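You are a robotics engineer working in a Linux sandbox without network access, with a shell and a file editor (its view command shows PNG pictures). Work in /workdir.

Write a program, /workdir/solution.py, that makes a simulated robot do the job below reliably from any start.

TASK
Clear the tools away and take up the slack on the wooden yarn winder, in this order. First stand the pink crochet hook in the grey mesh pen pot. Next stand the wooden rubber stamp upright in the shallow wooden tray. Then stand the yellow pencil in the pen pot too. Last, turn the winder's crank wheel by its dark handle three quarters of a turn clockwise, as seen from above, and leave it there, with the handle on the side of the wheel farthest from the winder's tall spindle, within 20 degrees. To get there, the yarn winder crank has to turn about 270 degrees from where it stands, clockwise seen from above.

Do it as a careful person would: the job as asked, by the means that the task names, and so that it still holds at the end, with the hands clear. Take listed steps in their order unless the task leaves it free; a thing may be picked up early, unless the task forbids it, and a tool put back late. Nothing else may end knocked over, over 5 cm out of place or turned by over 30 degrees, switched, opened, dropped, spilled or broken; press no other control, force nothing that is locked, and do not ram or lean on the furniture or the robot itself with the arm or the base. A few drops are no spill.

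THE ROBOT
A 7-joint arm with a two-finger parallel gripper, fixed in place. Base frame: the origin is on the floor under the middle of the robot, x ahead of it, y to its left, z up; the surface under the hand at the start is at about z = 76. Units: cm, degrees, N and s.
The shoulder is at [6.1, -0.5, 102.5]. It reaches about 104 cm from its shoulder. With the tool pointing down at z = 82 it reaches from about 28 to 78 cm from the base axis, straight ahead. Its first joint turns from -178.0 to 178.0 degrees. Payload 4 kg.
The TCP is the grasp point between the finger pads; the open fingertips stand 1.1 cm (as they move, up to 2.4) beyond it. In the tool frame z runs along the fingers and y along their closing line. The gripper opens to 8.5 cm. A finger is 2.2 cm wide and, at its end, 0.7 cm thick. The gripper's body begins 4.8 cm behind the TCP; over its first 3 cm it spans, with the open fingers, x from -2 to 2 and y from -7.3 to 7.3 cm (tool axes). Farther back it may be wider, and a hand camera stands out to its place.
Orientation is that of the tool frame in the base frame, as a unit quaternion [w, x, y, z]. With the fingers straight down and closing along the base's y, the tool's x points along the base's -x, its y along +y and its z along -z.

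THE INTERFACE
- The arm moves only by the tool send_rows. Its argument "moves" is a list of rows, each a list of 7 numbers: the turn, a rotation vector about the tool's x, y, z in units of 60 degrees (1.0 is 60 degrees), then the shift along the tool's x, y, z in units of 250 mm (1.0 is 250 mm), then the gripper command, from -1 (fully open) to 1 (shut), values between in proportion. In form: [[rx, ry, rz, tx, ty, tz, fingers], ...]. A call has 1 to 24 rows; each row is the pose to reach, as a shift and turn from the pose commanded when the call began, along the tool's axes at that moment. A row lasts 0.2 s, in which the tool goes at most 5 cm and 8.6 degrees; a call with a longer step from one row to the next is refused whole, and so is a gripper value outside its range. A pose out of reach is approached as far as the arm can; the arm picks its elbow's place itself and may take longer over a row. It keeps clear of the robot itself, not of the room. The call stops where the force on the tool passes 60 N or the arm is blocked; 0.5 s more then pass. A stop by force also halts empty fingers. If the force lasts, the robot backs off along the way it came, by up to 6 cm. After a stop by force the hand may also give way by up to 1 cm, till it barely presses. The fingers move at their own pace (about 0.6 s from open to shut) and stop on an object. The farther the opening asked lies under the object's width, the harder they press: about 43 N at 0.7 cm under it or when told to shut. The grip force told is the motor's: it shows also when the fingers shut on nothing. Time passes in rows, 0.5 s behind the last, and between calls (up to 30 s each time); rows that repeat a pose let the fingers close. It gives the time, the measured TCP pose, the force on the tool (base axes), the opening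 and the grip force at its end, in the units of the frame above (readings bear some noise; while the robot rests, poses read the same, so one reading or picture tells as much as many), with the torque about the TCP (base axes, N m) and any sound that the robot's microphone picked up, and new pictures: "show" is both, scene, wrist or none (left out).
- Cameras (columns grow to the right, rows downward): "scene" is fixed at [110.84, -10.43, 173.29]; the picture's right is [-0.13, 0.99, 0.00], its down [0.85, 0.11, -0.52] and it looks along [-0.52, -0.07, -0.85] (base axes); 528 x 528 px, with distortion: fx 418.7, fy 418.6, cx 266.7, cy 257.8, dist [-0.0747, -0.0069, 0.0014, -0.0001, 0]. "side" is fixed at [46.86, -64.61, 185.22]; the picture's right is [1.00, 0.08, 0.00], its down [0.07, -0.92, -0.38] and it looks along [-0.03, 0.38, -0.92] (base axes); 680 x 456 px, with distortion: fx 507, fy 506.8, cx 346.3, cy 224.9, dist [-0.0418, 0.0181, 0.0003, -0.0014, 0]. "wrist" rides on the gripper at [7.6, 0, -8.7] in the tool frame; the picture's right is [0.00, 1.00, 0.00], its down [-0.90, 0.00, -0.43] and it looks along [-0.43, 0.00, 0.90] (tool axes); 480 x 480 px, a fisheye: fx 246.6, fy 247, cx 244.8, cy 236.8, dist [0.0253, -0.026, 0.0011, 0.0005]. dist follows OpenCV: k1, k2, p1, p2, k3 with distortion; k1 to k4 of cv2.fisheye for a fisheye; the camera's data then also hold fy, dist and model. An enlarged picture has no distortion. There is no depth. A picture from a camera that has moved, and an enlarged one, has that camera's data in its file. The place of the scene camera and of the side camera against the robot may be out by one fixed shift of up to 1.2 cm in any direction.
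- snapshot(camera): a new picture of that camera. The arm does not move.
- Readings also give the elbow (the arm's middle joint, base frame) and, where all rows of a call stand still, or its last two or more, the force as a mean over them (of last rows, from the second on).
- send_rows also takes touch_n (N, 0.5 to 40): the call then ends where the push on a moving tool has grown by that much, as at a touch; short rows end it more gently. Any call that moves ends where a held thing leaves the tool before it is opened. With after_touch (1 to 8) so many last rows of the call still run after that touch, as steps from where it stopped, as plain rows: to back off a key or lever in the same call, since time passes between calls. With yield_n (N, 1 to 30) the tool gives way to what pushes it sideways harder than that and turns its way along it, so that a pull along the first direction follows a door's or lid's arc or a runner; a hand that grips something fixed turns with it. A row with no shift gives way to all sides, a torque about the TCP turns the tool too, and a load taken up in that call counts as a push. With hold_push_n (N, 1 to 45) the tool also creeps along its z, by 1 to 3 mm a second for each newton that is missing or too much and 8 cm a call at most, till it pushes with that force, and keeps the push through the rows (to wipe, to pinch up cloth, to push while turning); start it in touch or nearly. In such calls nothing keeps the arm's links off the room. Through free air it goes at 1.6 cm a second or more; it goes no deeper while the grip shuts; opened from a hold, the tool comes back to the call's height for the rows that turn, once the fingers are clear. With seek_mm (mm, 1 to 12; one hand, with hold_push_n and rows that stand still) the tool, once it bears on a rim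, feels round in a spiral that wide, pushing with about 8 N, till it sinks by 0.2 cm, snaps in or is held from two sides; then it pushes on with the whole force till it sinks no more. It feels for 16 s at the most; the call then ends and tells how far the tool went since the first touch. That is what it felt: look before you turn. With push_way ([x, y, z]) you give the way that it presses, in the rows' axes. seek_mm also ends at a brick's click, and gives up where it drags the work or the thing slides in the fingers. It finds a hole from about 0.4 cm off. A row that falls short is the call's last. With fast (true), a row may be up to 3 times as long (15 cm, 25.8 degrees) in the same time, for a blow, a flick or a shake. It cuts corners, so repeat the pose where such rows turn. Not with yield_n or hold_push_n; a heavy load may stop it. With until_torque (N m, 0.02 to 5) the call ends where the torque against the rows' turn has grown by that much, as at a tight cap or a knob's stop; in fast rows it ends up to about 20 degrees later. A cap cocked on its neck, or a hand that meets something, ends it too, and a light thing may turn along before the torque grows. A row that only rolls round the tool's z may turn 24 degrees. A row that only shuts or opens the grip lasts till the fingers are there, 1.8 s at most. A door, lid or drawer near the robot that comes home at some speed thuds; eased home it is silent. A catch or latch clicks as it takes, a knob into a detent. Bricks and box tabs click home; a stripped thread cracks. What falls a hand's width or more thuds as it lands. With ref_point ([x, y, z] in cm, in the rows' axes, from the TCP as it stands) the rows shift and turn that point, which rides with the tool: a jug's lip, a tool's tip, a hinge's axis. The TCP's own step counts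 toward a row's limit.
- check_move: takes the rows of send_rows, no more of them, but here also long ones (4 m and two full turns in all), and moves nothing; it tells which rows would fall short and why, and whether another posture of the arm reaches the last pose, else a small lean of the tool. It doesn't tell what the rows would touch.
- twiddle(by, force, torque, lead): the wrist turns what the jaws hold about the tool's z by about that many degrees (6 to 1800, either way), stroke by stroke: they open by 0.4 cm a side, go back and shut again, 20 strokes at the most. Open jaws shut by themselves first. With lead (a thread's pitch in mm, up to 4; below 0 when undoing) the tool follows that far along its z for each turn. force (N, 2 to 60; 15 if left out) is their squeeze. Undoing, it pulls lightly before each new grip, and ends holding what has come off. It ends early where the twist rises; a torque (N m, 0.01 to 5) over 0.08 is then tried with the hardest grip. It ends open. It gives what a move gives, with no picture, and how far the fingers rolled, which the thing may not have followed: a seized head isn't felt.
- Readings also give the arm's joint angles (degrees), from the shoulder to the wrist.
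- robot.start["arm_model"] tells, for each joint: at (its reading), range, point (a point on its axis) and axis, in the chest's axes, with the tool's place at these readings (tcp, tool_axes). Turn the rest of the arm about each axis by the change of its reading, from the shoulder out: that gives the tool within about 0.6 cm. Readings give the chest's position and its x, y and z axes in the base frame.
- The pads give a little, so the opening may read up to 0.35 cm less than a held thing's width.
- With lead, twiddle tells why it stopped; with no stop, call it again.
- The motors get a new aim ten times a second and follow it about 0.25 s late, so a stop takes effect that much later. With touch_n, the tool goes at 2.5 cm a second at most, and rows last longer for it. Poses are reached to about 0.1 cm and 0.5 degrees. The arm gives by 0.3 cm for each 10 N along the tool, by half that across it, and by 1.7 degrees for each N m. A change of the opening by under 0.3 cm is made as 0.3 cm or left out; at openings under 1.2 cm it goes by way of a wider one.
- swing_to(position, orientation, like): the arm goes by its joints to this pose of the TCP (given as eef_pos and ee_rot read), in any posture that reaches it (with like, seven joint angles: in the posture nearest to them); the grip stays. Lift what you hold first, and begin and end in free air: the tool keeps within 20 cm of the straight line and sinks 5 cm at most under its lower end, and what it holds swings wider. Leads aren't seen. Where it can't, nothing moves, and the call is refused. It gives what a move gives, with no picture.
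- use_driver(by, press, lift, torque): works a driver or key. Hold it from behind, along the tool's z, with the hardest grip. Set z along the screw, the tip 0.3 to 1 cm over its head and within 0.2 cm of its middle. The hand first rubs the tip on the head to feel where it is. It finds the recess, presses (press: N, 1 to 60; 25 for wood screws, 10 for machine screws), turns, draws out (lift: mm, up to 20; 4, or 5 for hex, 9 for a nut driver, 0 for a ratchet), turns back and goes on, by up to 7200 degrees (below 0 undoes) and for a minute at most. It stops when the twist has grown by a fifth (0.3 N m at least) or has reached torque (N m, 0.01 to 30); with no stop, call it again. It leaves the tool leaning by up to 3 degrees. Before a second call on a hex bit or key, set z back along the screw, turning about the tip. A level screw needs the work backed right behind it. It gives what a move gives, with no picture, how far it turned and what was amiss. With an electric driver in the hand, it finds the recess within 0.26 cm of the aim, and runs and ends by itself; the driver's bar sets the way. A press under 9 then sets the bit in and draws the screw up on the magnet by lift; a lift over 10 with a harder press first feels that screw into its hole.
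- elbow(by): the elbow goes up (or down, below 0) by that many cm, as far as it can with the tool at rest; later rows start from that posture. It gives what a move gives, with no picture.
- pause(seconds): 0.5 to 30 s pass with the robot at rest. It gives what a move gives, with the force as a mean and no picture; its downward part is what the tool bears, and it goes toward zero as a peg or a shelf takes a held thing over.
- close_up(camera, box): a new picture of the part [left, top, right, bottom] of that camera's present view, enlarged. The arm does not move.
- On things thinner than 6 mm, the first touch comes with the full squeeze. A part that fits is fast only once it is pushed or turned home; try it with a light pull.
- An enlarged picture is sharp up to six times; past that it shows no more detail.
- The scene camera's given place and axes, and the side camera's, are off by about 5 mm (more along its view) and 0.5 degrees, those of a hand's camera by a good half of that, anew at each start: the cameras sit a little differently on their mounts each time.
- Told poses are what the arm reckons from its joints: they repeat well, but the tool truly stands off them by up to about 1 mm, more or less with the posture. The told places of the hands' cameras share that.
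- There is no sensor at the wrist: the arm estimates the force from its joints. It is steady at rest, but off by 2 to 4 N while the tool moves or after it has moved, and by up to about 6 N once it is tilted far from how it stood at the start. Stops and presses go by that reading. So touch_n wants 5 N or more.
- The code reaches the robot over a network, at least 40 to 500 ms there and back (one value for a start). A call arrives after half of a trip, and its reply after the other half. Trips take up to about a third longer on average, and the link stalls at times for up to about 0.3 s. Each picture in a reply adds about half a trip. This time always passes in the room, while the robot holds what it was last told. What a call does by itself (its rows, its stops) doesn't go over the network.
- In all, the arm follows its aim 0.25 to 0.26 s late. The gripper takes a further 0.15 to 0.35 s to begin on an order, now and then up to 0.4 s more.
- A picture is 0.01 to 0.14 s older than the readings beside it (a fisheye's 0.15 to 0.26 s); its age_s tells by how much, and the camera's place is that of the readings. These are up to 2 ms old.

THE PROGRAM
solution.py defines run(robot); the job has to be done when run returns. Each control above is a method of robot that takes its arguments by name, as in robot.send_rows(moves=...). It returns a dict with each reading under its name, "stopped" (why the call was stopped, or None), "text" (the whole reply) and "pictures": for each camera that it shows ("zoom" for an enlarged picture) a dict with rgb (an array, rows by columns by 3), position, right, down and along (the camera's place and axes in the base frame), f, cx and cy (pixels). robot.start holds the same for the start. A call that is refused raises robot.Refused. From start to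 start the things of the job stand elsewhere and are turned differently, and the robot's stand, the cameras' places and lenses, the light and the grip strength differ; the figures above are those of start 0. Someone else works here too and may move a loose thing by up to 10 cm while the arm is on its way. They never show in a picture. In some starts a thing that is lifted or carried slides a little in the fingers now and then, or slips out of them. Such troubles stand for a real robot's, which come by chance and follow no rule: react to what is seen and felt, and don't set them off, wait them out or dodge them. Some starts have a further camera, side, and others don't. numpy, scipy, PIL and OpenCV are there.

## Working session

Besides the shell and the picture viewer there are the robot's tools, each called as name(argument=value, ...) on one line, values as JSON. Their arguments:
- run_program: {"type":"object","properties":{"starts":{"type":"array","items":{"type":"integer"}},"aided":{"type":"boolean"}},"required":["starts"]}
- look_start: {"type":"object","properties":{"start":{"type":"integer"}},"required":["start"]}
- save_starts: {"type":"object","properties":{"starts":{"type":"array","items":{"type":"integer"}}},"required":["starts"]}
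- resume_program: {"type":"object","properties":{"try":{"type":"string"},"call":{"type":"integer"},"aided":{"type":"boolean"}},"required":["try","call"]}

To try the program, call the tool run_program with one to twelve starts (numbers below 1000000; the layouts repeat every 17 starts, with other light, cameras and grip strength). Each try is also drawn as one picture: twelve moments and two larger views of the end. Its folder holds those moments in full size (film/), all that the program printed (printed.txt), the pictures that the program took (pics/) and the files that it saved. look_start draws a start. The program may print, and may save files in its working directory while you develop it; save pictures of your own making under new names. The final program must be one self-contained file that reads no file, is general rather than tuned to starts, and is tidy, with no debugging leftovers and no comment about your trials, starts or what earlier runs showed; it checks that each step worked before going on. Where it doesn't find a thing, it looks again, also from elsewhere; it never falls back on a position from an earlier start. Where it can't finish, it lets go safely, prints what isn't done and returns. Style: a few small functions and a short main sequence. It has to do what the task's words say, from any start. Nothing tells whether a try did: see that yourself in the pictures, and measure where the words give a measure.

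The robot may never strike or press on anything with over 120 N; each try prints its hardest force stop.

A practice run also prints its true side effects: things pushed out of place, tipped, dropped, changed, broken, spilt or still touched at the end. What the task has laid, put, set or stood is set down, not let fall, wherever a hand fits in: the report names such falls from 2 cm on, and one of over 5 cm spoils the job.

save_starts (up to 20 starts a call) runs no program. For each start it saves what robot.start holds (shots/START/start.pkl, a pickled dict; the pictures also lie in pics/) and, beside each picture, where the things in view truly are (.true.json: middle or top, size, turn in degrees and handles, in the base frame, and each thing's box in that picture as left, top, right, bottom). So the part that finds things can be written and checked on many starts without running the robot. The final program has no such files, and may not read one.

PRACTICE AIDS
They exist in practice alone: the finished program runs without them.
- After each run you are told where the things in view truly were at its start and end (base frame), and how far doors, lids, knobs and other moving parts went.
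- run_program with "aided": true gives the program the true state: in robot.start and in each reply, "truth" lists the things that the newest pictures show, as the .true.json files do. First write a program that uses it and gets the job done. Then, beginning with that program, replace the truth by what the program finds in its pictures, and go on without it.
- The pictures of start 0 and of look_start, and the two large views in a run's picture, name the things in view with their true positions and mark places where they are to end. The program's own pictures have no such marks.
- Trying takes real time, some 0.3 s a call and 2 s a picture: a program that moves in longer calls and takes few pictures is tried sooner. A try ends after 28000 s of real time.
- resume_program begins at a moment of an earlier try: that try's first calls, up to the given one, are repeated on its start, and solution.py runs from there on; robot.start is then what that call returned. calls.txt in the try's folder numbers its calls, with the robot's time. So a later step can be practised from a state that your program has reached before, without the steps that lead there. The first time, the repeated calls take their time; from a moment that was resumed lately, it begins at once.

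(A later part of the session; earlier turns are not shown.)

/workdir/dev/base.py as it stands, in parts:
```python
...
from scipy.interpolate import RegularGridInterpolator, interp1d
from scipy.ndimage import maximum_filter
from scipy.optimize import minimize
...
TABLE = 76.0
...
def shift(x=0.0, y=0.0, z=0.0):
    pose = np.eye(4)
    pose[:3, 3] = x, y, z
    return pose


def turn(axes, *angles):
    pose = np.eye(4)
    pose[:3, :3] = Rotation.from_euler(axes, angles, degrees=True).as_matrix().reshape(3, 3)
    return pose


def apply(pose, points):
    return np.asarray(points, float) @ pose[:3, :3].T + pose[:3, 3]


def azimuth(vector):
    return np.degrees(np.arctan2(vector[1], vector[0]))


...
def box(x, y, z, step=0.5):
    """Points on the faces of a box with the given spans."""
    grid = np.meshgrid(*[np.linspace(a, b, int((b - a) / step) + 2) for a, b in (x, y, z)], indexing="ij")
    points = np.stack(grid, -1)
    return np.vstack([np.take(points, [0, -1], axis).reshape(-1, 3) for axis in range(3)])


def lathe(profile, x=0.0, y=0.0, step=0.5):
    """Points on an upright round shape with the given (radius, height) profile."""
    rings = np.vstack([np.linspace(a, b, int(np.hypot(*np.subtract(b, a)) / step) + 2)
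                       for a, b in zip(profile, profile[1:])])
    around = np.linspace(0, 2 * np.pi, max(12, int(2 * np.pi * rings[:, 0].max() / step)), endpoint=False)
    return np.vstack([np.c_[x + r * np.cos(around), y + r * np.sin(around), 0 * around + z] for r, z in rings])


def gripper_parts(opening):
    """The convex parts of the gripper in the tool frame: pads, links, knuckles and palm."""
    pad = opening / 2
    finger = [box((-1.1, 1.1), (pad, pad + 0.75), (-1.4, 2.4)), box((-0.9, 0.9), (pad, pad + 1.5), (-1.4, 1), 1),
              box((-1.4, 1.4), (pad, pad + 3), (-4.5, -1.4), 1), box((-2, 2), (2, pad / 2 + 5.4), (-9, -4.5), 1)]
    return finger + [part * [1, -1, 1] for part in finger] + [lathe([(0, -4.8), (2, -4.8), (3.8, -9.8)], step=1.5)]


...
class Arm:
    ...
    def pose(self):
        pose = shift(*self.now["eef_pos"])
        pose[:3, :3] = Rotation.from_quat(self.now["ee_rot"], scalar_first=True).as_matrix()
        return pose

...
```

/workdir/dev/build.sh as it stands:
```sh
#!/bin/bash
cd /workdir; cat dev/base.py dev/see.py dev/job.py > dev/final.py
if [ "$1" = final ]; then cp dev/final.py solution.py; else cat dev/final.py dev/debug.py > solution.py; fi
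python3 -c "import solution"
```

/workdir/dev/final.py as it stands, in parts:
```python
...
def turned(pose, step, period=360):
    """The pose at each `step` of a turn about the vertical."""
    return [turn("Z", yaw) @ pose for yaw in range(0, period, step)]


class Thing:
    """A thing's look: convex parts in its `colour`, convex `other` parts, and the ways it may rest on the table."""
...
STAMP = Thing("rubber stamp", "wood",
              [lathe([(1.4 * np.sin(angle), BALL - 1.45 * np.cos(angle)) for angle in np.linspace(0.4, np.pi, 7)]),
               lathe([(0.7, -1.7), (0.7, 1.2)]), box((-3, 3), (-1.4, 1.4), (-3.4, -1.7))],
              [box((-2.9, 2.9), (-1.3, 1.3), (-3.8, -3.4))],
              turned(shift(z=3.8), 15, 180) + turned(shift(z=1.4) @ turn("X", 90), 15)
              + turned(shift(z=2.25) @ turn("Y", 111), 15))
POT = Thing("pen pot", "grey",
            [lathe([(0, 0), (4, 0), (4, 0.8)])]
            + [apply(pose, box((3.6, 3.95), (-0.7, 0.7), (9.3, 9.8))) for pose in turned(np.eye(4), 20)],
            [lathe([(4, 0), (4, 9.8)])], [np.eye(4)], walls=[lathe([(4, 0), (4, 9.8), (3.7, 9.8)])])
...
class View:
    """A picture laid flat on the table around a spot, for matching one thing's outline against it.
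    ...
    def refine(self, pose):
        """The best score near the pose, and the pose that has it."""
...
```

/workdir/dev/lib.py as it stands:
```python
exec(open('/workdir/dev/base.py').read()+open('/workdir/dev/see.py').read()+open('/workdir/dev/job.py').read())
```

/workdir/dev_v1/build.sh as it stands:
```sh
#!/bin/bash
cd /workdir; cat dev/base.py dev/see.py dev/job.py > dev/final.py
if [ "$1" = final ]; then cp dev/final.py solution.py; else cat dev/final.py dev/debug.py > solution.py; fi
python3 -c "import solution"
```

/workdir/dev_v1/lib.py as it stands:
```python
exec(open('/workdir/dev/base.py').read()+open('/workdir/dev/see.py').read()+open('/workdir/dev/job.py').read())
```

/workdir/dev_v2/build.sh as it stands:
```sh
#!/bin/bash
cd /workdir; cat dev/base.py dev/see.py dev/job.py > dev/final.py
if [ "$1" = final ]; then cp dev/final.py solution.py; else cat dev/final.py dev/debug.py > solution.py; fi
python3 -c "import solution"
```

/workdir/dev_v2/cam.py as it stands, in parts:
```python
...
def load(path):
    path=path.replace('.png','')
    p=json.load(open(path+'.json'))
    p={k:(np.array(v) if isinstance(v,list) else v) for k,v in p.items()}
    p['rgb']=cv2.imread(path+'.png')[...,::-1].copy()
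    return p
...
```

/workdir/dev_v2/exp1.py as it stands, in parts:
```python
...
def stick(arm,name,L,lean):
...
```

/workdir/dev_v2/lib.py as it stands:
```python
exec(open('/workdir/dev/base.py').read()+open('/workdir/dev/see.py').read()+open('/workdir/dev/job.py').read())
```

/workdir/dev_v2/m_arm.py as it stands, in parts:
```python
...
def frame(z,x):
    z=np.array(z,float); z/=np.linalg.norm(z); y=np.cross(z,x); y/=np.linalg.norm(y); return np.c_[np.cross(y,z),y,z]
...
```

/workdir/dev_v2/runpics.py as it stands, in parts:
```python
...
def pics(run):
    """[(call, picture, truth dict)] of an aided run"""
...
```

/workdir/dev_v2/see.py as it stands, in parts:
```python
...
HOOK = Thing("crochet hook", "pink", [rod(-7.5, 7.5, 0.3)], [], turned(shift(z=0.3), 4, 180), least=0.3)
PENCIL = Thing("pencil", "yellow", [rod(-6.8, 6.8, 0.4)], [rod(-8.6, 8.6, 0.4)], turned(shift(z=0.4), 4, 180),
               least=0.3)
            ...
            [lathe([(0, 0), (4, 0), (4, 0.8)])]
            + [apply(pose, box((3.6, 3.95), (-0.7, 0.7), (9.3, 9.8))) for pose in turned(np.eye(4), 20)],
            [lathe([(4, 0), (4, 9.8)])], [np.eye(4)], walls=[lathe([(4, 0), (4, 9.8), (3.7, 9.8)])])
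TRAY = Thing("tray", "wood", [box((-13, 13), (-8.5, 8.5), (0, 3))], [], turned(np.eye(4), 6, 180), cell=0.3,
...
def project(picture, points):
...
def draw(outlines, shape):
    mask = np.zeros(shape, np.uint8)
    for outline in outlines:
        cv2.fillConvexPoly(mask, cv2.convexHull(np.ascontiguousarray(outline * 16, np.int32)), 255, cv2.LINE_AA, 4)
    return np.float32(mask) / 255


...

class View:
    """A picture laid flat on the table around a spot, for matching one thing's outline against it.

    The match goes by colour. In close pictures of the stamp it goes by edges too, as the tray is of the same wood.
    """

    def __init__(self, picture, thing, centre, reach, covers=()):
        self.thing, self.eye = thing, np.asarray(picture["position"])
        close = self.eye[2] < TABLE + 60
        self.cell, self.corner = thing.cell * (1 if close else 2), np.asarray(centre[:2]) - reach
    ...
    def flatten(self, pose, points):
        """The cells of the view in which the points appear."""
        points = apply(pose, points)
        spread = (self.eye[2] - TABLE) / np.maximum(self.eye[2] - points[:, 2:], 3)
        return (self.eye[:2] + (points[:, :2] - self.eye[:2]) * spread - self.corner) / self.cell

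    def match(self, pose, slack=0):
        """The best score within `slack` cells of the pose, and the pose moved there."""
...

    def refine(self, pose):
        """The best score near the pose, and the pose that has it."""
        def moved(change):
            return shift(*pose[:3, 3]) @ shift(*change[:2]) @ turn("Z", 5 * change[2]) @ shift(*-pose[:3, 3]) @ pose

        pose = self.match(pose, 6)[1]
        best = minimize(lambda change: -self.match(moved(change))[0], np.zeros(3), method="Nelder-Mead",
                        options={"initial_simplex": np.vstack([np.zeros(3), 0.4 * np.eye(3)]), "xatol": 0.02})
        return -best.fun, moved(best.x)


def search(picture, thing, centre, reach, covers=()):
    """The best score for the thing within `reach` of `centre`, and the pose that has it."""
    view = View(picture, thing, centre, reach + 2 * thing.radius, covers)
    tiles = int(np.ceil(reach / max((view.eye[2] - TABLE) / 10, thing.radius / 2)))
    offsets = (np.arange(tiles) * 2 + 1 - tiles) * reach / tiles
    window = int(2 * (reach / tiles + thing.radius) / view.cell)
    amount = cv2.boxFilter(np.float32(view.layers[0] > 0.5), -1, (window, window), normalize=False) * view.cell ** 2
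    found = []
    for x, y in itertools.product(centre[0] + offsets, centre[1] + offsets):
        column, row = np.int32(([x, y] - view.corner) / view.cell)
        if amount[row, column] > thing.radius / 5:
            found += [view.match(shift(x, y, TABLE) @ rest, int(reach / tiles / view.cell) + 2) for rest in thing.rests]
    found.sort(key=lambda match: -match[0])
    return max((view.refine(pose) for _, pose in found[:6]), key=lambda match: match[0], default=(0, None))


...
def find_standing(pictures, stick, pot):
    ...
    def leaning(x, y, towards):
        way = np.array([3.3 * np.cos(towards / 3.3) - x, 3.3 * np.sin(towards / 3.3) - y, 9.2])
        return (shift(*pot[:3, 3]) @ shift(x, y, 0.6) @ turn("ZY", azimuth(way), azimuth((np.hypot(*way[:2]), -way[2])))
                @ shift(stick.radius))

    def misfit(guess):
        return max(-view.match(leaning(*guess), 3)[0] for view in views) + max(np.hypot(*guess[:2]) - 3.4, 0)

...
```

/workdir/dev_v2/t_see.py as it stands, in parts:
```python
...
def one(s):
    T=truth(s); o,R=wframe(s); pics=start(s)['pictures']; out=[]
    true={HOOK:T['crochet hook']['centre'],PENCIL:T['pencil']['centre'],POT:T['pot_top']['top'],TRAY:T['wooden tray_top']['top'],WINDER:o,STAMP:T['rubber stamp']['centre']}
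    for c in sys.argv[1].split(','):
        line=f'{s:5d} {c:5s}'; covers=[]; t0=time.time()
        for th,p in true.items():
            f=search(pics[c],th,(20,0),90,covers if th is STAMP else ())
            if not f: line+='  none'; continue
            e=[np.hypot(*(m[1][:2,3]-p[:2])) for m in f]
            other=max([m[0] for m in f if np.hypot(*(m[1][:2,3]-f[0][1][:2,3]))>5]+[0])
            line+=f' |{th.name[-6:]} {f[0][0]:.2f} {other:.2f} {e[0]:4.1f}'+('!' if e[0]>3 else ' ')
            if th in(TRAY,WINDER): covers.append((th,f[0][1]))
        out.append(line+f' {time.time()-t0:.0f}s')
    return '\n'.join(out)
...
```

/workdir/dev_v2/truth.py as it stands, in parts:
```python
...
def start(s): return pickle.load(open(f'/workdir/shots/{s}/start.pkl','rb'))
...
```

View /workdir/dev/a.png

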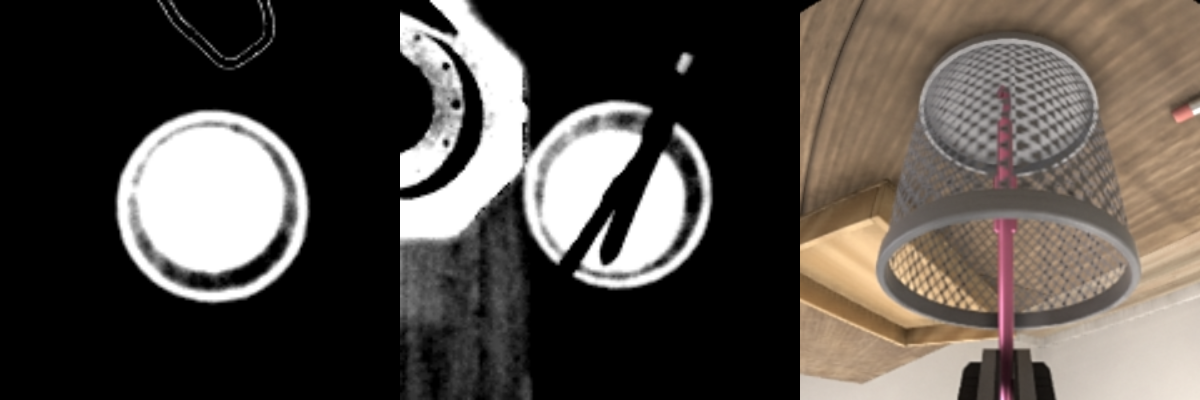

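```bash
cd /workdir; cat > dev/t_pot.py <<'EOF'
import sys,glob; sys.path.insert(0,'dev')
from lib import *; from runpics import *
import lib
cv2.setNumThreads(1)
np.set_printoptions(precision=2,suppress=True,linewidth=200)
data=[]
for d in sorted(glob.glob('runs/01[01]_*')+glob.glob('runs/009*')):
    k=0
    for n,p,t in pics(d[5:]):
        if 'wrist' not in p or 'pot_top' not in t: continue
        pic=load(p); c=np.array(t['pot_top']['top']); e=np.array(pic['position'])
        if np.hypot(*(e-c)[:2])<8 and e[2]>105 and k<2: data.append((d[5:],pic,c)); k+=1
print(len(data))
def pot(ro,ri,h,rf):
    return Thing("pen pot","grey",[lathe([(0,0),(rf,0),(rf,.8)])]+[apply(pose,box((ri,ro),(-.7,.7),(h-.9,h))) for pose in turned(np.eye(4),20)],[lathe([(rf,0),(ro,h)])],[np.eye(4)])
views=[View(pic,POT,c,14) for _,pic,c in data]
def ev(*a):
    P=pot(*a); out=[]
    for v,(_,pic,c) in zip(views,data):
        v.thing=P; s,pose=v.refine(shift(*c[:2],76)); out.append([s,np.hypot(*(pose[:2,3]-c[:2]))])
    out=np.array(out); print(a,'score',out[:,0].mean().round(3),out[:,0].min().round(2),'err',out[:,1].mean().round(2),out[:,1].max().round(2))
for a in [(3.95,3.6,9.8,4),(4.05,3.7,9.8,4),(4.15,3.8,9.8,4),(4.25,3.9,9.8,4),(4.15,3.8,9.8,3.8),(4.15,3.9,9.8,4),(4.15,3.7,9.8,4)]: ev(*a)
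EOF
OMP_NUM_THREADS=1 python3 dev/t_pot.py; python3 - <<'EOF'
import json
t=json.load(open('/workdir/runs/011_start7/truth_024.json'))
for x in t:
    if x['name'] in('pen pot','pencil','crochet hook','rubber stamp'): print(x)
EOF
```

```text
27
(3.95, 3.6, 9.8, 4) score 0.736 0.5 err 0.39 1.15
(4.05, 3.7, 9.8, 4) score 0.828 0.64 err 0.35 0.69
(4.15, 3.8, 9.8, 4) score 0.84 0.64 err 0.35 0.69
(4.25, 3.9, 9.8, 4) score 0.805 0.62 err 0.37 0.74
(4.15, 3.8, 9.8, 3.8) score 0.829 0.62 err 0.34 0.73
(4.15, 3.9, 9.8, 4) score 0.847 0.64 err 0.36 0.7
(4.15, 3.7, 9.8, 4) score 0.826 0.63 err 0.35 0.71
{'name': 'crochet hook', 'centre': [67.1, 26.6, 94.6], 'size': [15.2, 1.0, 0.6], 'yaw': -99.0, 'tilt': 70, 'foot_top_z': [87.3, 101.9]}
{'name': 'rubber stamp', 'centre': [75.9, 0.5, 80.0], 'size': [6.0, 2.8, 7.6], 'yaw': 80.0, 'tilt': 3, 'foot_top_z': [76.0, 83.9]}
{'name': 'pencil', 'centre': [52.2, 20.7, 76.4], 'size': [17.2, 0.8, 0.8], 'yaw': -144.0, 'tilt': 0, 'foot_top_z': [76.0, 76.8]}
{'name': 'pen pot', 'centre': [67.6, 26.5, 80.9], 'size': [8.0, 8.0, 9.8], 'yaw': -56.0, 'tilt': 0, 'foot_top_z': [76.0, 85.8]}
```

```bash
cd /workdir; python3 - <<'EOF'
p='dev/see.py'; s=open(p).read()
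def rep(a,b):
    global s
    assert s.count(a)==1,(s.count(a),a)
    s=s.replace(a,b)
def between(a,b,new):
    global s
    i=s.index(a); j=s.index(b,i) if b else len(s); s=s[:i]+new+s[j:]
rep("box((3.6, 3.95), (-0.7, 0.7), (9.3, 9.8))","box((3.85, 4.12), (-0.7, 0.7), (8.9, 9.8))")
rep("[lathe([(4, 0), (4, 9.8)])], [np.eye(4)], walls=[lathe([(4, 0), (4, 9.8), (3.7, 9.8)])])","[lathe([(4, 0), (4.12, 9.8)])], [np.eye(4)], walls=[lathe([(4, 0), (4.1, 9.8), (3.7, 9.8)])])")
rep('''class View:
''','''def climb(score, guess, step):
    """The highest score near the guess, and the values that have it."""
    simplex = guess + step * np.eye(len(guess) + 1, len(guess), -1)
    best = minimize(lambda values: -score(*values), guess, method="Nelder-Mead",
                    options={"initial_simplex": simplex, "xatol": 0.03, "fatol": 0.001})
    return -best.fun, best.x


class View:
''')
between('    def refine(','def search(','''    def refine(self, pose):
        """The best score near the pose, and the pose that has it."""
        def moved(x, y, yaw):
            return shift(x, y) @ about(pose, turn("Z", 5 * yaw))

        for slack in (8, 4):
            pose = self.match(pose, slack)[1]
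        score, change = climb(lambda *change: self.match(moved(*change))[0], np.zeros(3), 0.4)
        return score, moved(*change)


''')
between('    def misfit(guess):',None,'''    def score(*lean):
        return min(view.match(leaning(*lean), 3)[0] for view in views) - max(np.hypot(*lean[:2]) - 3.4, 0)

    feet = [foot for foot in itertools.product(np.linspace(-3.2, 3.2, 5), repeat=2) if np.hypot(*foot) < 3.6]
    leans = [(*foot, towards) for foot in feet for towards in np.arange(0, 20.7, 0.8)]
    best, lean = climb(score, max(leans, key=lambda lean: score(*lean)), 0.6)
    return best, leaning(*lean)


def find_held(picture, stick, hand, held):
    """The best score for the stick between the fingers, and its pose in the hand, where it may have turned or slid."""
    view = View(picture, stick, (hand @ held)[:2, 3], 30)

    def gripped(angle, slide):
        return shift(z=2) @ turn("Y", 5 * angle) @ shift(z=-2) @ held @ shift(slide)

    def score(angle, slide):
        return view.match(hand @ gripped(angle, slide), 1)[0] - 0.02 * slide ** 2

    best, change = climb(score, (max(np.arange(-8, 9), key=lambda angle: score(angle, 0)), 0), 0.5)
    return best, gripped(*change)


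def find_tumbled(pictures, thing, pose):
    """The pose of a thing that may lean on something, from two pictures that show it near the given pose."""
    views = [View(picture, thing, pose[:2, 3], 20) for picture in pictures]

    def matches(*rotation):
        tried = shift(*pose[:2, 3])
        tried[:3, :3] = Rotation.from_rotvec(np.divide(rotation, 10)).as_matrix()
        tried[2, 3] = TABLE - apply(tried, thing.points)[:, 2].min()
        return [view.match(tried, 18) for view in views]

    def score(*rotation):
        return np.mean([match[0] for match in matches(*rotation)])

    tilts = [turn("XY", x, y) for x in range(0, 91, 30) for y in range(-120, 121, 30)]
    rotations = Rotation.from_matrix([tried[:3, :3] for tilt in tilts for tried in turned(tilt, 15)]).as_rotvec() * 10
    guesses = sorted(rotations, key=lambda rotation: -score(*rotation))[:4]
    best, rotation = max((climb(score, guess, 1.5) for guess in guesses), key=lambda found: found[0])
    found = [tried for _, tried in matches(*rotation)]
    rays = [tried[:3, 3] - view.eye for tried, view in zip(found, views)]
    depth = np.linalg.lstsq(np.c_[rays[0], -rays[1]], views[1].eye - views[0].eye, rcond=None)[0][0]
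    return best, shift(*(depth - 1) * rays[0]) @ found[0]
''')
open(p,'w').write(s)
p='dev/base.py'; s=open(p).read()
rep('''def apply(pose, points):''','''def about(pose, rotation):
    """The pose turned about its own origin."""
    return shift(*pose[:3, 3]) @ rotation @ shift(*-pose[:3, 3]) @ pose


def apply(pose, points):''')
open(p,'w').write(s)
EOF
dev/build.sh; cat > dev/t_held.py <<'EOF'
import sys,glob,re,time; sys.path.insert(0,'dev')
from lib import *; from runpics import *
cv2.setNumThreads(1)
np.set_printoptions(precision=2,suppress=True,linewidth=200)
s0=__import__('pickle').load(open('shots/0/start.pkl','rb'))
def campose(pic):
    C=shift(*pic['position']); C[:3,:3]=np.array([pic['right'],pic['down'],pic['along']]).T; return C
def handof(pic,cam):
    return campose(pic)@np.linalg.inv(cam)
def black(pic,H,w):
    parts=[project(pic,apply(H,part)).T for part in gripper_parts(w)]
    return {**pic,'rgb':pic['rgb']*(draw(parts,pic['rgb'].shape[:2])==0)[...,None]}
for d in sorted(glob.glob('runs/'+sys.argv[1]+'*')):
    L=open(d+'/log.txt').read().split('\n'); PP={n:(p,t) for n,p,t in pics(d[5:])}
    st=load(d+'/pics/000_wrist.png') if glob.glob(d+'/pics/000_wrist.png') else None
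    cam=None; w=8; last=None; pick=None; pos=None
    for l in L:
        m=re.match(r'(\d+) (send_|swing) [\d.]+ (\[.*?\]) F \[.*?\] w ([\d.-]+)',l)
        if m: w=float(m[4]); pos=eval(m[3])
        m=re.match(r'(\d+) snapshot wrist',l)
        if not m: continue
        if not .4<w<1: pick=None; continue
        p,t=PP[int(m[1])]; pic=load(p)
        # nominal camera in tool
        cam=shift(7.6,0,-8.7); cam[:3,:3]=np.array([[0,1,0],[-.903,0,-.43],[-.43,0,.903]]).T
        H=handof(pic,cam); pic=black(pic,H,w)
        if pos[2]<80:
            key=min(('pencil','crochet hook'),key=lambda k:np.hypot(*(np.array(t[k]['centre'])-pos)[:2])+abs(t[k]['centre'][2]-76.4)*3); th=PENCIL if key=='pencil' else HOOK
            P=View(pic,th,t[key]['centre'],30).refine(shift(*t[key]['centre'][:2],76.35)@turn('Z',t[key]['yaw']))[1]
            pick=(pic,H,np.linalg.inv(H)@P,th,key)
            true0=np.linalg.inv(H)@[*t[key]['centre'],1]
        if pick is None: continue
        pic0,H0,held,th,key=pick; t0=time.time()
        sc,h=find_held({**pic0,'rgb':pic['rgb']},th,H0,held)
        true=np.linalg.inv(H)@[*t[key]['centre'],1]
        ang=np.degrees(Rotation.from_matrix((np.linalg.inv(held)@h)[:3,:3]).magnitude())
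        print(d[5:],m[1],key[-6:],f'z {pos[2]:.0f} score {sc:.2f} turn {ang:.0f} est',(h-held)[[0,2],3],'true',(true-true0)[[0,2]],f'{time.time()-t0:.1f}s')
EOF
OMP_NUM_THREADS=1 python3 dev/t_held.py 011
```

```text
011_start10 20 t hook z 79 score 0.70 turn 4 est [0.2  0.41] true [0. 0.] 0.1s
011_start10 23 t hook z 100 score 0.58 turn 6 est [-0.1   0.44] true [-0.17  0.2 ] 0.1s
011_start10 28 t hook z 89 score 0.51 turn 7 est [-0.14  0.46] true [-0.13  0.19] 0.1s
011_start10 78 pencil z 79 score 0.27 turn 34 est [-0.91  0.31] true [0. 0.] 0.2s
011_start10 102 pencil z 79 score 0.75 turn 14 est [1.06 2.03] true [0. 0.] 0.2s
011_start10 105 pencil z 102 score 0.47 turn 29 est [-0.1   3.26] true [-0.79  1.52] 0.2s
011_start10 110 pencil z 90 score 0.03 turn 10 est [ 0.34 -0.79] true [-1.06  1.94] 0.2s
011_start11 21 t hook z 79 score 0.66 turn 0 est [ 0.08 -0.  ] true [0. 0.] 0.1s
011_start11 24 t hook z 100 score 0.61 turn 0 est [0.09 0.01] true [ 0.05 -0.03] 0.1s
011_start11 29 t hook z 88 score 0.49 turn 3 est [-0.08 -0.22] true [ 0.13 -0.1 ] 0.1s
011_start11 96 pencil z 79 score 0.75 turn 7 est [0.48 1.1 ] true [0. 0.] 0.1s
011_start11 100 pencil z 104 score 0.69 turn 7 est [0.41 1.04] true [-0.06  0.06] 0.3s
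011_start11 105 pencil z 90 score 0.54 turn 43 est [-2.57  3.7 ] true [-0.09 -0.13] 0.2s
011_start14 19 t hook z 79 score 0.75 turn 8 est [0.22 0.92] true [0. 0.] 0.2s
011_start14 22 t hook z 101 score 0.71 turn 7 est [0.09 0.81] true [-0.08 -0.03] 0.2s
011_start14 27 t hook z 89 score 0.59 turn 4 est [-0.12  0.36] true [-0.04 -0.17] 0.2s
011_start14 98 pencil z 79 score 0.78 turn 8 est [0.5  1.24] true [0. 0.] 0.2s
011_start14 101 pencil z 103 score 0.73 turn 8 est [0.65 1.35] true [-0.03 -0.11] 0.2s
011_start14 106 pencil z 91 score 0.63 turn 36 est [-2.12  3.45] true [ 0.06 -0.22] 0.2s
011_start6 20 t hook z 79 score 0.69 turn 1 est [-0.01  0.03] true [0. 0.] 0.2s
011_start6 23 t hook z 100 score 0.64 turn 1 est [0.06 0.09] true [-0.03  0.17] 0.1s
011_start6 28 t hook z 88 score 0.52 turn 1 est [0.16 0.14] true [0.01 0.01] 0.2s
011_start7 20 t hook z 79 score 0.71 turn 2 est [0.12 0.22] true [0. 0.] 0.1s
011_start7 24 t hook z 100 score 0.65 turn 3 est [0.23 0.33] true [-0.08 -0.08] 0.1s
011_start7 29 t hook z 89 score 0.56 turn 7 est [-0.01  0.63] true [ 0.16 -0.86] 0.1s
011_start7 78 pencil z 79 score 0.74 turn 14 est [0.99 1.94] true [0. 0.] 0.2s
011_start7 82 pencil z 102 score 0.59 turn 5 est [0.12 0.53] true [0.21 0.09] 0.2s
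011_start7 87 pencil z 91 score 0.42 turn 9 est [-0.26  0.79] true [ 0.2  -0.11] 0.2s
011_start8 19 t hook z 79 score 0.65 turn 4 est [0.22 0.42] true [0. 0.] 0.1s
011_start8 22 t hook z 100 score 0.56 turn 4 est [0.23 0.44] true [-0.07  0.14] 0.1s
011_start8 27 t hook z 89 score 0.47 turn 3 est [0.15 0.32] true [-0.05  0.04] 0.1s
011_start8 77 pencil z 79 score 0.66 turn 10 est [0.68 1.55] true [0. 0.] 0.2s
011_start8 96 pencil z 79 score 0.71 turn 6 est [0.18 0.72] true [0. 0.] 0.2s
011_start8 99 pencil z 104 score 0.67 turn 4 est [0.15 0.52] true [-0.02 -0.06] 0.2s
011_start8 105 pencil z 91 score 0.50 turn 27 est [-1.44  1.86] true [ 0.02 -0.24] 0.1s
```

```bash
cd /workdir; python3 - <<'EOF'
p='dev/see.py'; s=open(p).read()
def between(a,b,new):
    global s
    i=s.index(a); j=s.index(b,i) if b else len(s); s=s[:i]+new+s[j:]
between('def find_held(','def find_tumbled(','''def droop(angle):
    """A turn of what the fingertips hold, in the tool frame."""
    return shift(z=2) @ turn("Y", -angle) @ shift(z=-2)


def find_droop(picture, stick, hand, held):
    """The droop from the pose `held` that puts the stick's far end where its colour ends in the picture."""
    view = View(picture, stick, (hand @ held)[:2, 3], 40)
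    end = apply(held, [(stick.parts[0][:, 0].max() * np.sign(held[0, 0]), 0, 0)])
    angles = np.arange(-25, 50, 0.5)
    cells = np.vstack([view.flatten(hand @ droop(angle), end) for angle in angles])
    shown = map_coordinates(view.layers[0], cells.T[::-1], order=1)
    return angles[np.cumsum(0.3 - shown).argmax()]


''')
open(p,'w').write(s)
p='dev/base.py'; s=open(p).read()
s=s.replace("from scipy.ndimage import maximum_filter","from scipy.ndimage import map_coordinates, maximum_filter")
open(p,'w').write(s)
p='dev/t_held.py'; s=open(p).read()
between("        sc,h=find_held(",None,'''        ang=find_droop({**pic0,'rgb':pic['rgb']},th,H0,held); a0=find_droop(pic0,th,H0,held); h=droop(ang-a0)@held
        true=np.linalg.inv(H)@[*t[key]['centre'],1]
        print(f'\\n{d[5:]} {key[-4:]} a0 {a0}' if pos[2]<80 else f"| z {pos[2]:.0f} turn {ang-a0:.1f} est {(h-held)[2,3]:.1f} true {(true-true0)[2]:.1f}",end=' ')
''')
open(p,'w').write(s)
EOF
dev/build.sh; OMP_NUM_THREADS=1 python3 dev/t_held.py 01
```

```text
010_start1 hook a0 -1.5 | z 100 turn 1.5 est 0.1 true 0.1 | z 89 turn 0.0 est 0.0 true -0.1 
010_start1 ncil a0 23.5 | z 103 turn -21.5 est -2.1 true 0.1 | z 92 turn 0.5 est 0.0 true -0.1 
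010_start14 hook a0 -1.5 
010_start14 hook a0 -4.0 | z 100 turn 1.0 est 0.1 true -0.1 
010_start14 hook a0 -3.5 | z 100 turn 0.0 est 0.0 true -0.0 
010_start14 hook a0 -3.5 | z 100 turn 1.0 est 0.1 true -0.1 | z 88 turn -0.5 est -0.0 true -0.3 
010_start2 hook a0 -2.5 | z 100 turn 19.5 est 1.1 true 0.2 | z 90 turn 17.0 est 1.0 true 0.1 
010_start2 ncil a0 -3.0 
010_start2 ncil a0 -1.5 | z 102 turn -0.5 est -0.0 true 0.0 | z 91 turn -1.0 est -0.1 true -0.2 
010_start3 hook a0 0.0 | z 100 turn 2.0 est 0.1 true 0.1 | z 89 turn 1.0 est 0.1 true -0.0 
010_start3 ncil a0 -1.5 | z 102 turn 2.5 est 0.2 true 0.2 | z 90 turn 2.5 est 0.2 true 0.1 
010_start4 hook a0 1.5 | z 100 turn 0.5 est 0.0 true -0.0 | z 89 turn -1.0 est -0.1 true -0.2 
010_start4 ncil a0 2.0 | z 103 turn -0.5 est -0.0 true 0.0 | z 91 turn 28.0 est 1.8 true -0.1 
010_start5 hook a0 -2.0 | z 100 turn 0.0 est 0.0 true 0.0 | z 89 turn -2.0 est -0.1 true -0.1 
010_start5 ncil a0 -2.0 | z 102 turn -0.5 est -0.0 true 0.0 | z 92 turn -1.0 est -0.1 true -0.2 
011_start10 hook a0 -1.5 | z 100 turn 3.5 est 0.2 true 0.2 | z 89 turn 4.0 est 0.2 true 0.2 
011_start10 ncil a0 46.0 
011_start10 ncil a0 -2.0 | z 102 turn 16.5 est 1.3 true 1.5 | z 90 turn 51.5 est 3.0 true 1.9 
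011_start11 hook a0 -3.0 | z 100 turn 1.0 est 0.1 true -0.0 | z 88 turn 0.0 est 0.0 true -0.1 
011_start11 ncil a0 -3.0 | z 104 turn 0.0 est 0.0 true 0.1 | z 90 turn 39.5 est 2.3 true -0.1 
011_start14 hook a0 0.5 | z 101 turn 1.0 est 0.1 true -0.0 | z 89 turn 0.0 est 0.0 true -0.2 
011_start14 ncil a0 -1.5 | z 103 turn 0.0 est 0.0 true -0.1 | z 91 turn -0.5 est -0.0 true -0.2 
011_start6 hook a0 -2.0 | z 100 turn 1.0 est 0.1 true 0.2 | z 88 turn 0.5 est 0.0 true 0.0 
011_start7 hook a0 -2.5 | z 100 turn 0.5 est 0.0 true -0.1 | z 89 turn -7.5 est -0.5 true -0.9 
011_start7 ncil a0 -1.5 | z 102 turn -0.5 est -0.0 true 0.1 | z 91 turn 1.5 est 0.1 true -0.1 
011_start8 hook a0 -1.5 | z 100 turn 30.5 est 1.3 true 0.1 | z 89 turn 29.5 est 1.3 true 0.0 
011_start8 ncil a0 -2.5 
011_start8 ncil a0 -2.0 | z 104 turn -1.0 est -0.1 true -0.1 | z 91 turn 51.5 est 2.3 true -0.2 
```

```bash
cd /workdir; python3 - <<'EOF'
p='dev/see.py'; s=open(p).read()
def between(a,b,new):
    global s
    i=s.index(a); j=s.index(b,i) if b else len(s); s=s[:i]+new+s[j:]
between('    end = apply(held, [(stick','def find_tumbled(','''    end = apply(held, (stick.parts[0][:, 0].max() * np.sign(held[0, 0]), 0, 0))
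    across, angles = end + np.outer(np.linspace(-0.6, 0.6, 13), (0, 1, 0)), np.arange(-25, 50, 0.5)
    cells = np.array([view.flatten(hand @ droop(angle), across) for angle in angles])
    shown = map_coordinates(view.layers[0], cells.T[::-1], order=1).max(axis=0)
    return angles[np.cumsum(0.4 - shown).argmax()]


''')
open(p,'w').write(s)
EOF
dev/build.sh; OMP_NUM_THREADS=1 python3 dev/t_held.py 0{09,1} | cut -c1-110;  OMP_NUM_THREADS=1 python3 dev/t_held.py 01 | cut -c1-110 | awk '{print $1,$2,$4,$9,$13,$18,$22}' | column -c 200
```

```text
009_start0 hook a0 -1.5 | z 100 turn 3.5 est 0.2 true 0.1 | z 89 turn 3.5 est 0.2 true 0.0 
009_start0 ncil a0 -1.5 
009_start0 ncil a0 -1.5 | z 102 turn -0.5 est -0.0 true 0.0 | z 91 turn -2.5 est -0.2 true -0.3 
009_start9 hook a0 -1.0 | z 100 turn 9.5 est 0.5 true 0.7 | z 89 turn 8.5 est 0.4 true 0.6 
009_start9 ncil a0 5.0 | z 104 turn -0.5 est -0.0 true 0.1 | z 90 turn -0.5 est -0.0 true -0.0 bash: column: command not found
```

```bash
cd /workdir; OMP_NUM_THREADS=1 python3 dev/t_held.py 01 | awk '{printf "%s %s a0 %s: %s/%s %s/%s; ", substr($1,10),$2,$4,$9,$13,$18,$22}'; cat > dev/t_tum.py <<'EOF'
import sys,glob,re,time; sys.path.insert(0,'dev')
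from lib import *; from runpics import *
cv2.setNumThreads(1)
np.set_printoptions(precision=2,suppress=True,linewidth=200)
for run,a,b in eval(sys.argv[1]):
    PP=pics(run); get=lambda c:[x for x in PP if x[0]>=c and 'wrist' in x[1]][0]
    (n1,p1,t),(n2,p2,_)=get(a),get(b); P=[load(p1),load(p2)]; T=t['rubber stamp']
    s,pose=search(P[0],STAMP,T['centre'],6); t0=time.time()
    s2,q=find_tumbled(P,STAMP,pose)
    print(run,n1,n2,'eyes',np.subtract(P[0]['position'],P[1]['position']),T['centre'],T['yaw'],T['tilt'],f'| rest {s:.2f}',pose[:3,3],'| free',round(s2,2),q[:3,3],'yaw',round(azimuth(q[:3,0])),'tilt',round(np.degrees(np.arccos(q[2,2]))),'z axis',q[:3,2],f'{time.time()-t0:.0f}s')
EOF
echo; grep -n -B1 -E "search rubber|track rubber" runs/011_start6/log.txt runs/011_start14/log.txt runs/011_start7/log.txt | grep snapshot | awk '{printf "%s ", $1}' | sed 's/runs.011_//g; s/.log.txt-[0-9]*//g'
```

```text
  a0 : / /; 1 hook a0 -1.5: 1.5/0.1 0.0/-0.1; 1 ncil a0 2.5: -0.5/0.1 0.0/-0.1; 14 hook a0 -1.5: / /; 14 hook a0 -3.5: 0.0/-0.1 /; 14 hook a0 -3.5: 0.0/-0.0 /; 14 hook a0 -3.5: 0.5/-0.1 -2.0/-0.3; 2 hook a0 -2.5: 3.5/0.2 3.0/0.1; 2 ncil a0 -3.0: / /; 2 ncil a0 -1.5: -0.5/0.0 -1.0/-0.2; 3 hook a0 0.0: 2.0/0.1 1.0/-0.0; 3 ncil a0 -1.5: 2.5/0.2 2.5/0.1; 4 hook a0 2.0: 0.0/-0.0 -1.5/-0.2; 4 ncil a0 2.0: -0.5/0.0 -1.0/-0.1; 5 hook a0 -2.0: 0.0/0.0 -1.5/-0.1; 5 ncil a0 -2.0: -0.5/0.0 -1.0/-0.2; 10 hook a0 -1.0: 2.5/0.2 3.0/0.2; 10 ncil a0 46.0: / /; 10 ncil a0 -1.5: 16.0/1.5 51.0/1.9; 11 hook a0 -2.5: 0.0/-0.0 -1.5/-0.1; 11 ncil a0 -3.0: 0.0/0.1 -1.5/-0.1; 14 hook a0 0.5: 1.0/-0.0 0.0/-0.2; 14 ncil a0 -1.5: 0.0/-0.1 -1.0/-0.2; 6 hook a0 -2.0: 1.0/0.2 -0.5/0.0; 7 hook a0 -2.0: 0.0/-0.1 -8.5/-0.9; 7 ncil a0 -1.5: -0.5/0.1 -2.0/-0.1; 8 hook a0 -1.5: 1.5/0.1 0.0/0.0; 8 ncil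 a0 -2.5: / /; 8 ncil a0 -2.5: 0.0/-0.1 -2.0/-0.2; 
start6-44 start6-48 start6-60 start6-63 start6-69 start6-75 start6-81 start6-87 start6-93 start6-99 start6-105 start6-111 start14-42 start14-46 start14-61 start14-66 start14-81 start7-44 start7-48 start7-62 
```

```bash
cd /workdir; OMP_NUM_THREADS=1 python3 dev/t_tum.py "[('011_start6',57,63),('011_start6',69,66),('011_start6',60,63),('011_start14',42,46),('011_start14',61,66),('011_start7',44,48)]"
```

```text
011_start6 57 63 eyes [-0.94  7.47 -0.02] [72.9, -52.4, 79.3] 40.0 60 | rest 0.53 [ 73.96 -53.85  77.4 ] | free 0.73 [ 73.24 -52.73  79.37] yaw 40 tilt 67 z axis [ 0.59 -0.71  0.39] 14s
011_start6 69 66 eyes [ 0.61 -6.87  0.08] [72.9, -52.4, 79.3] 40.0 60 | rest 0.65 [ 73.73 -53.17  77.4 ] | free 0.72 [ 73.31 -52.78  79.36] yaw 40 tilt 68 z axis [ 0.59 -0.72  0.37] 14s
011_start6 60 63 eyes [-0.98  7.58 -0.12] [72.9, -52.4, 79.3] 40.0 60 | rest 0.53 [ 73.97 -53.88  77.4 ] | free 0.72 [ 73.13 -52.55  79.94] yaw 40 tilt 67 z axis [ 0.59 -0.7   0.4 ] 14s
011_start14 42 46 eyes [-3.54 -1.57 11.17] [66.7, -40.1, 77.4] -19.0 90 | rest 0.80 [ 67.26 -40.27  77.4 ] | free 0.79 [ 67.26 -40.27  78.22] yaw -20 tilt 91 z axis [-0.35 -0.94 -0.01] 13s
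011_start14 61 66 eyes [12.49  1.43 14.93] [61.4, 0.4, 77.4] -90.0 90 | rest 0.82 [62.08  0.37 77.4 ] | free 0.75 [62.06  0.4  75.27] yaw -90 tilt 91 z axis [-1.    0.   -0.01] 13s
011_start7 44 48 eyes [ 0.32 -3.42  5.91] [75.9, 0.5, 80.0] 80.0 3 | rest 0.80 [76.09  0.54 79.8 ] | free 0.84 [76.09  0.54 79.95] yaw 80 tilt 3 z axis [-0.   -0.05  1.  ] 12s
```

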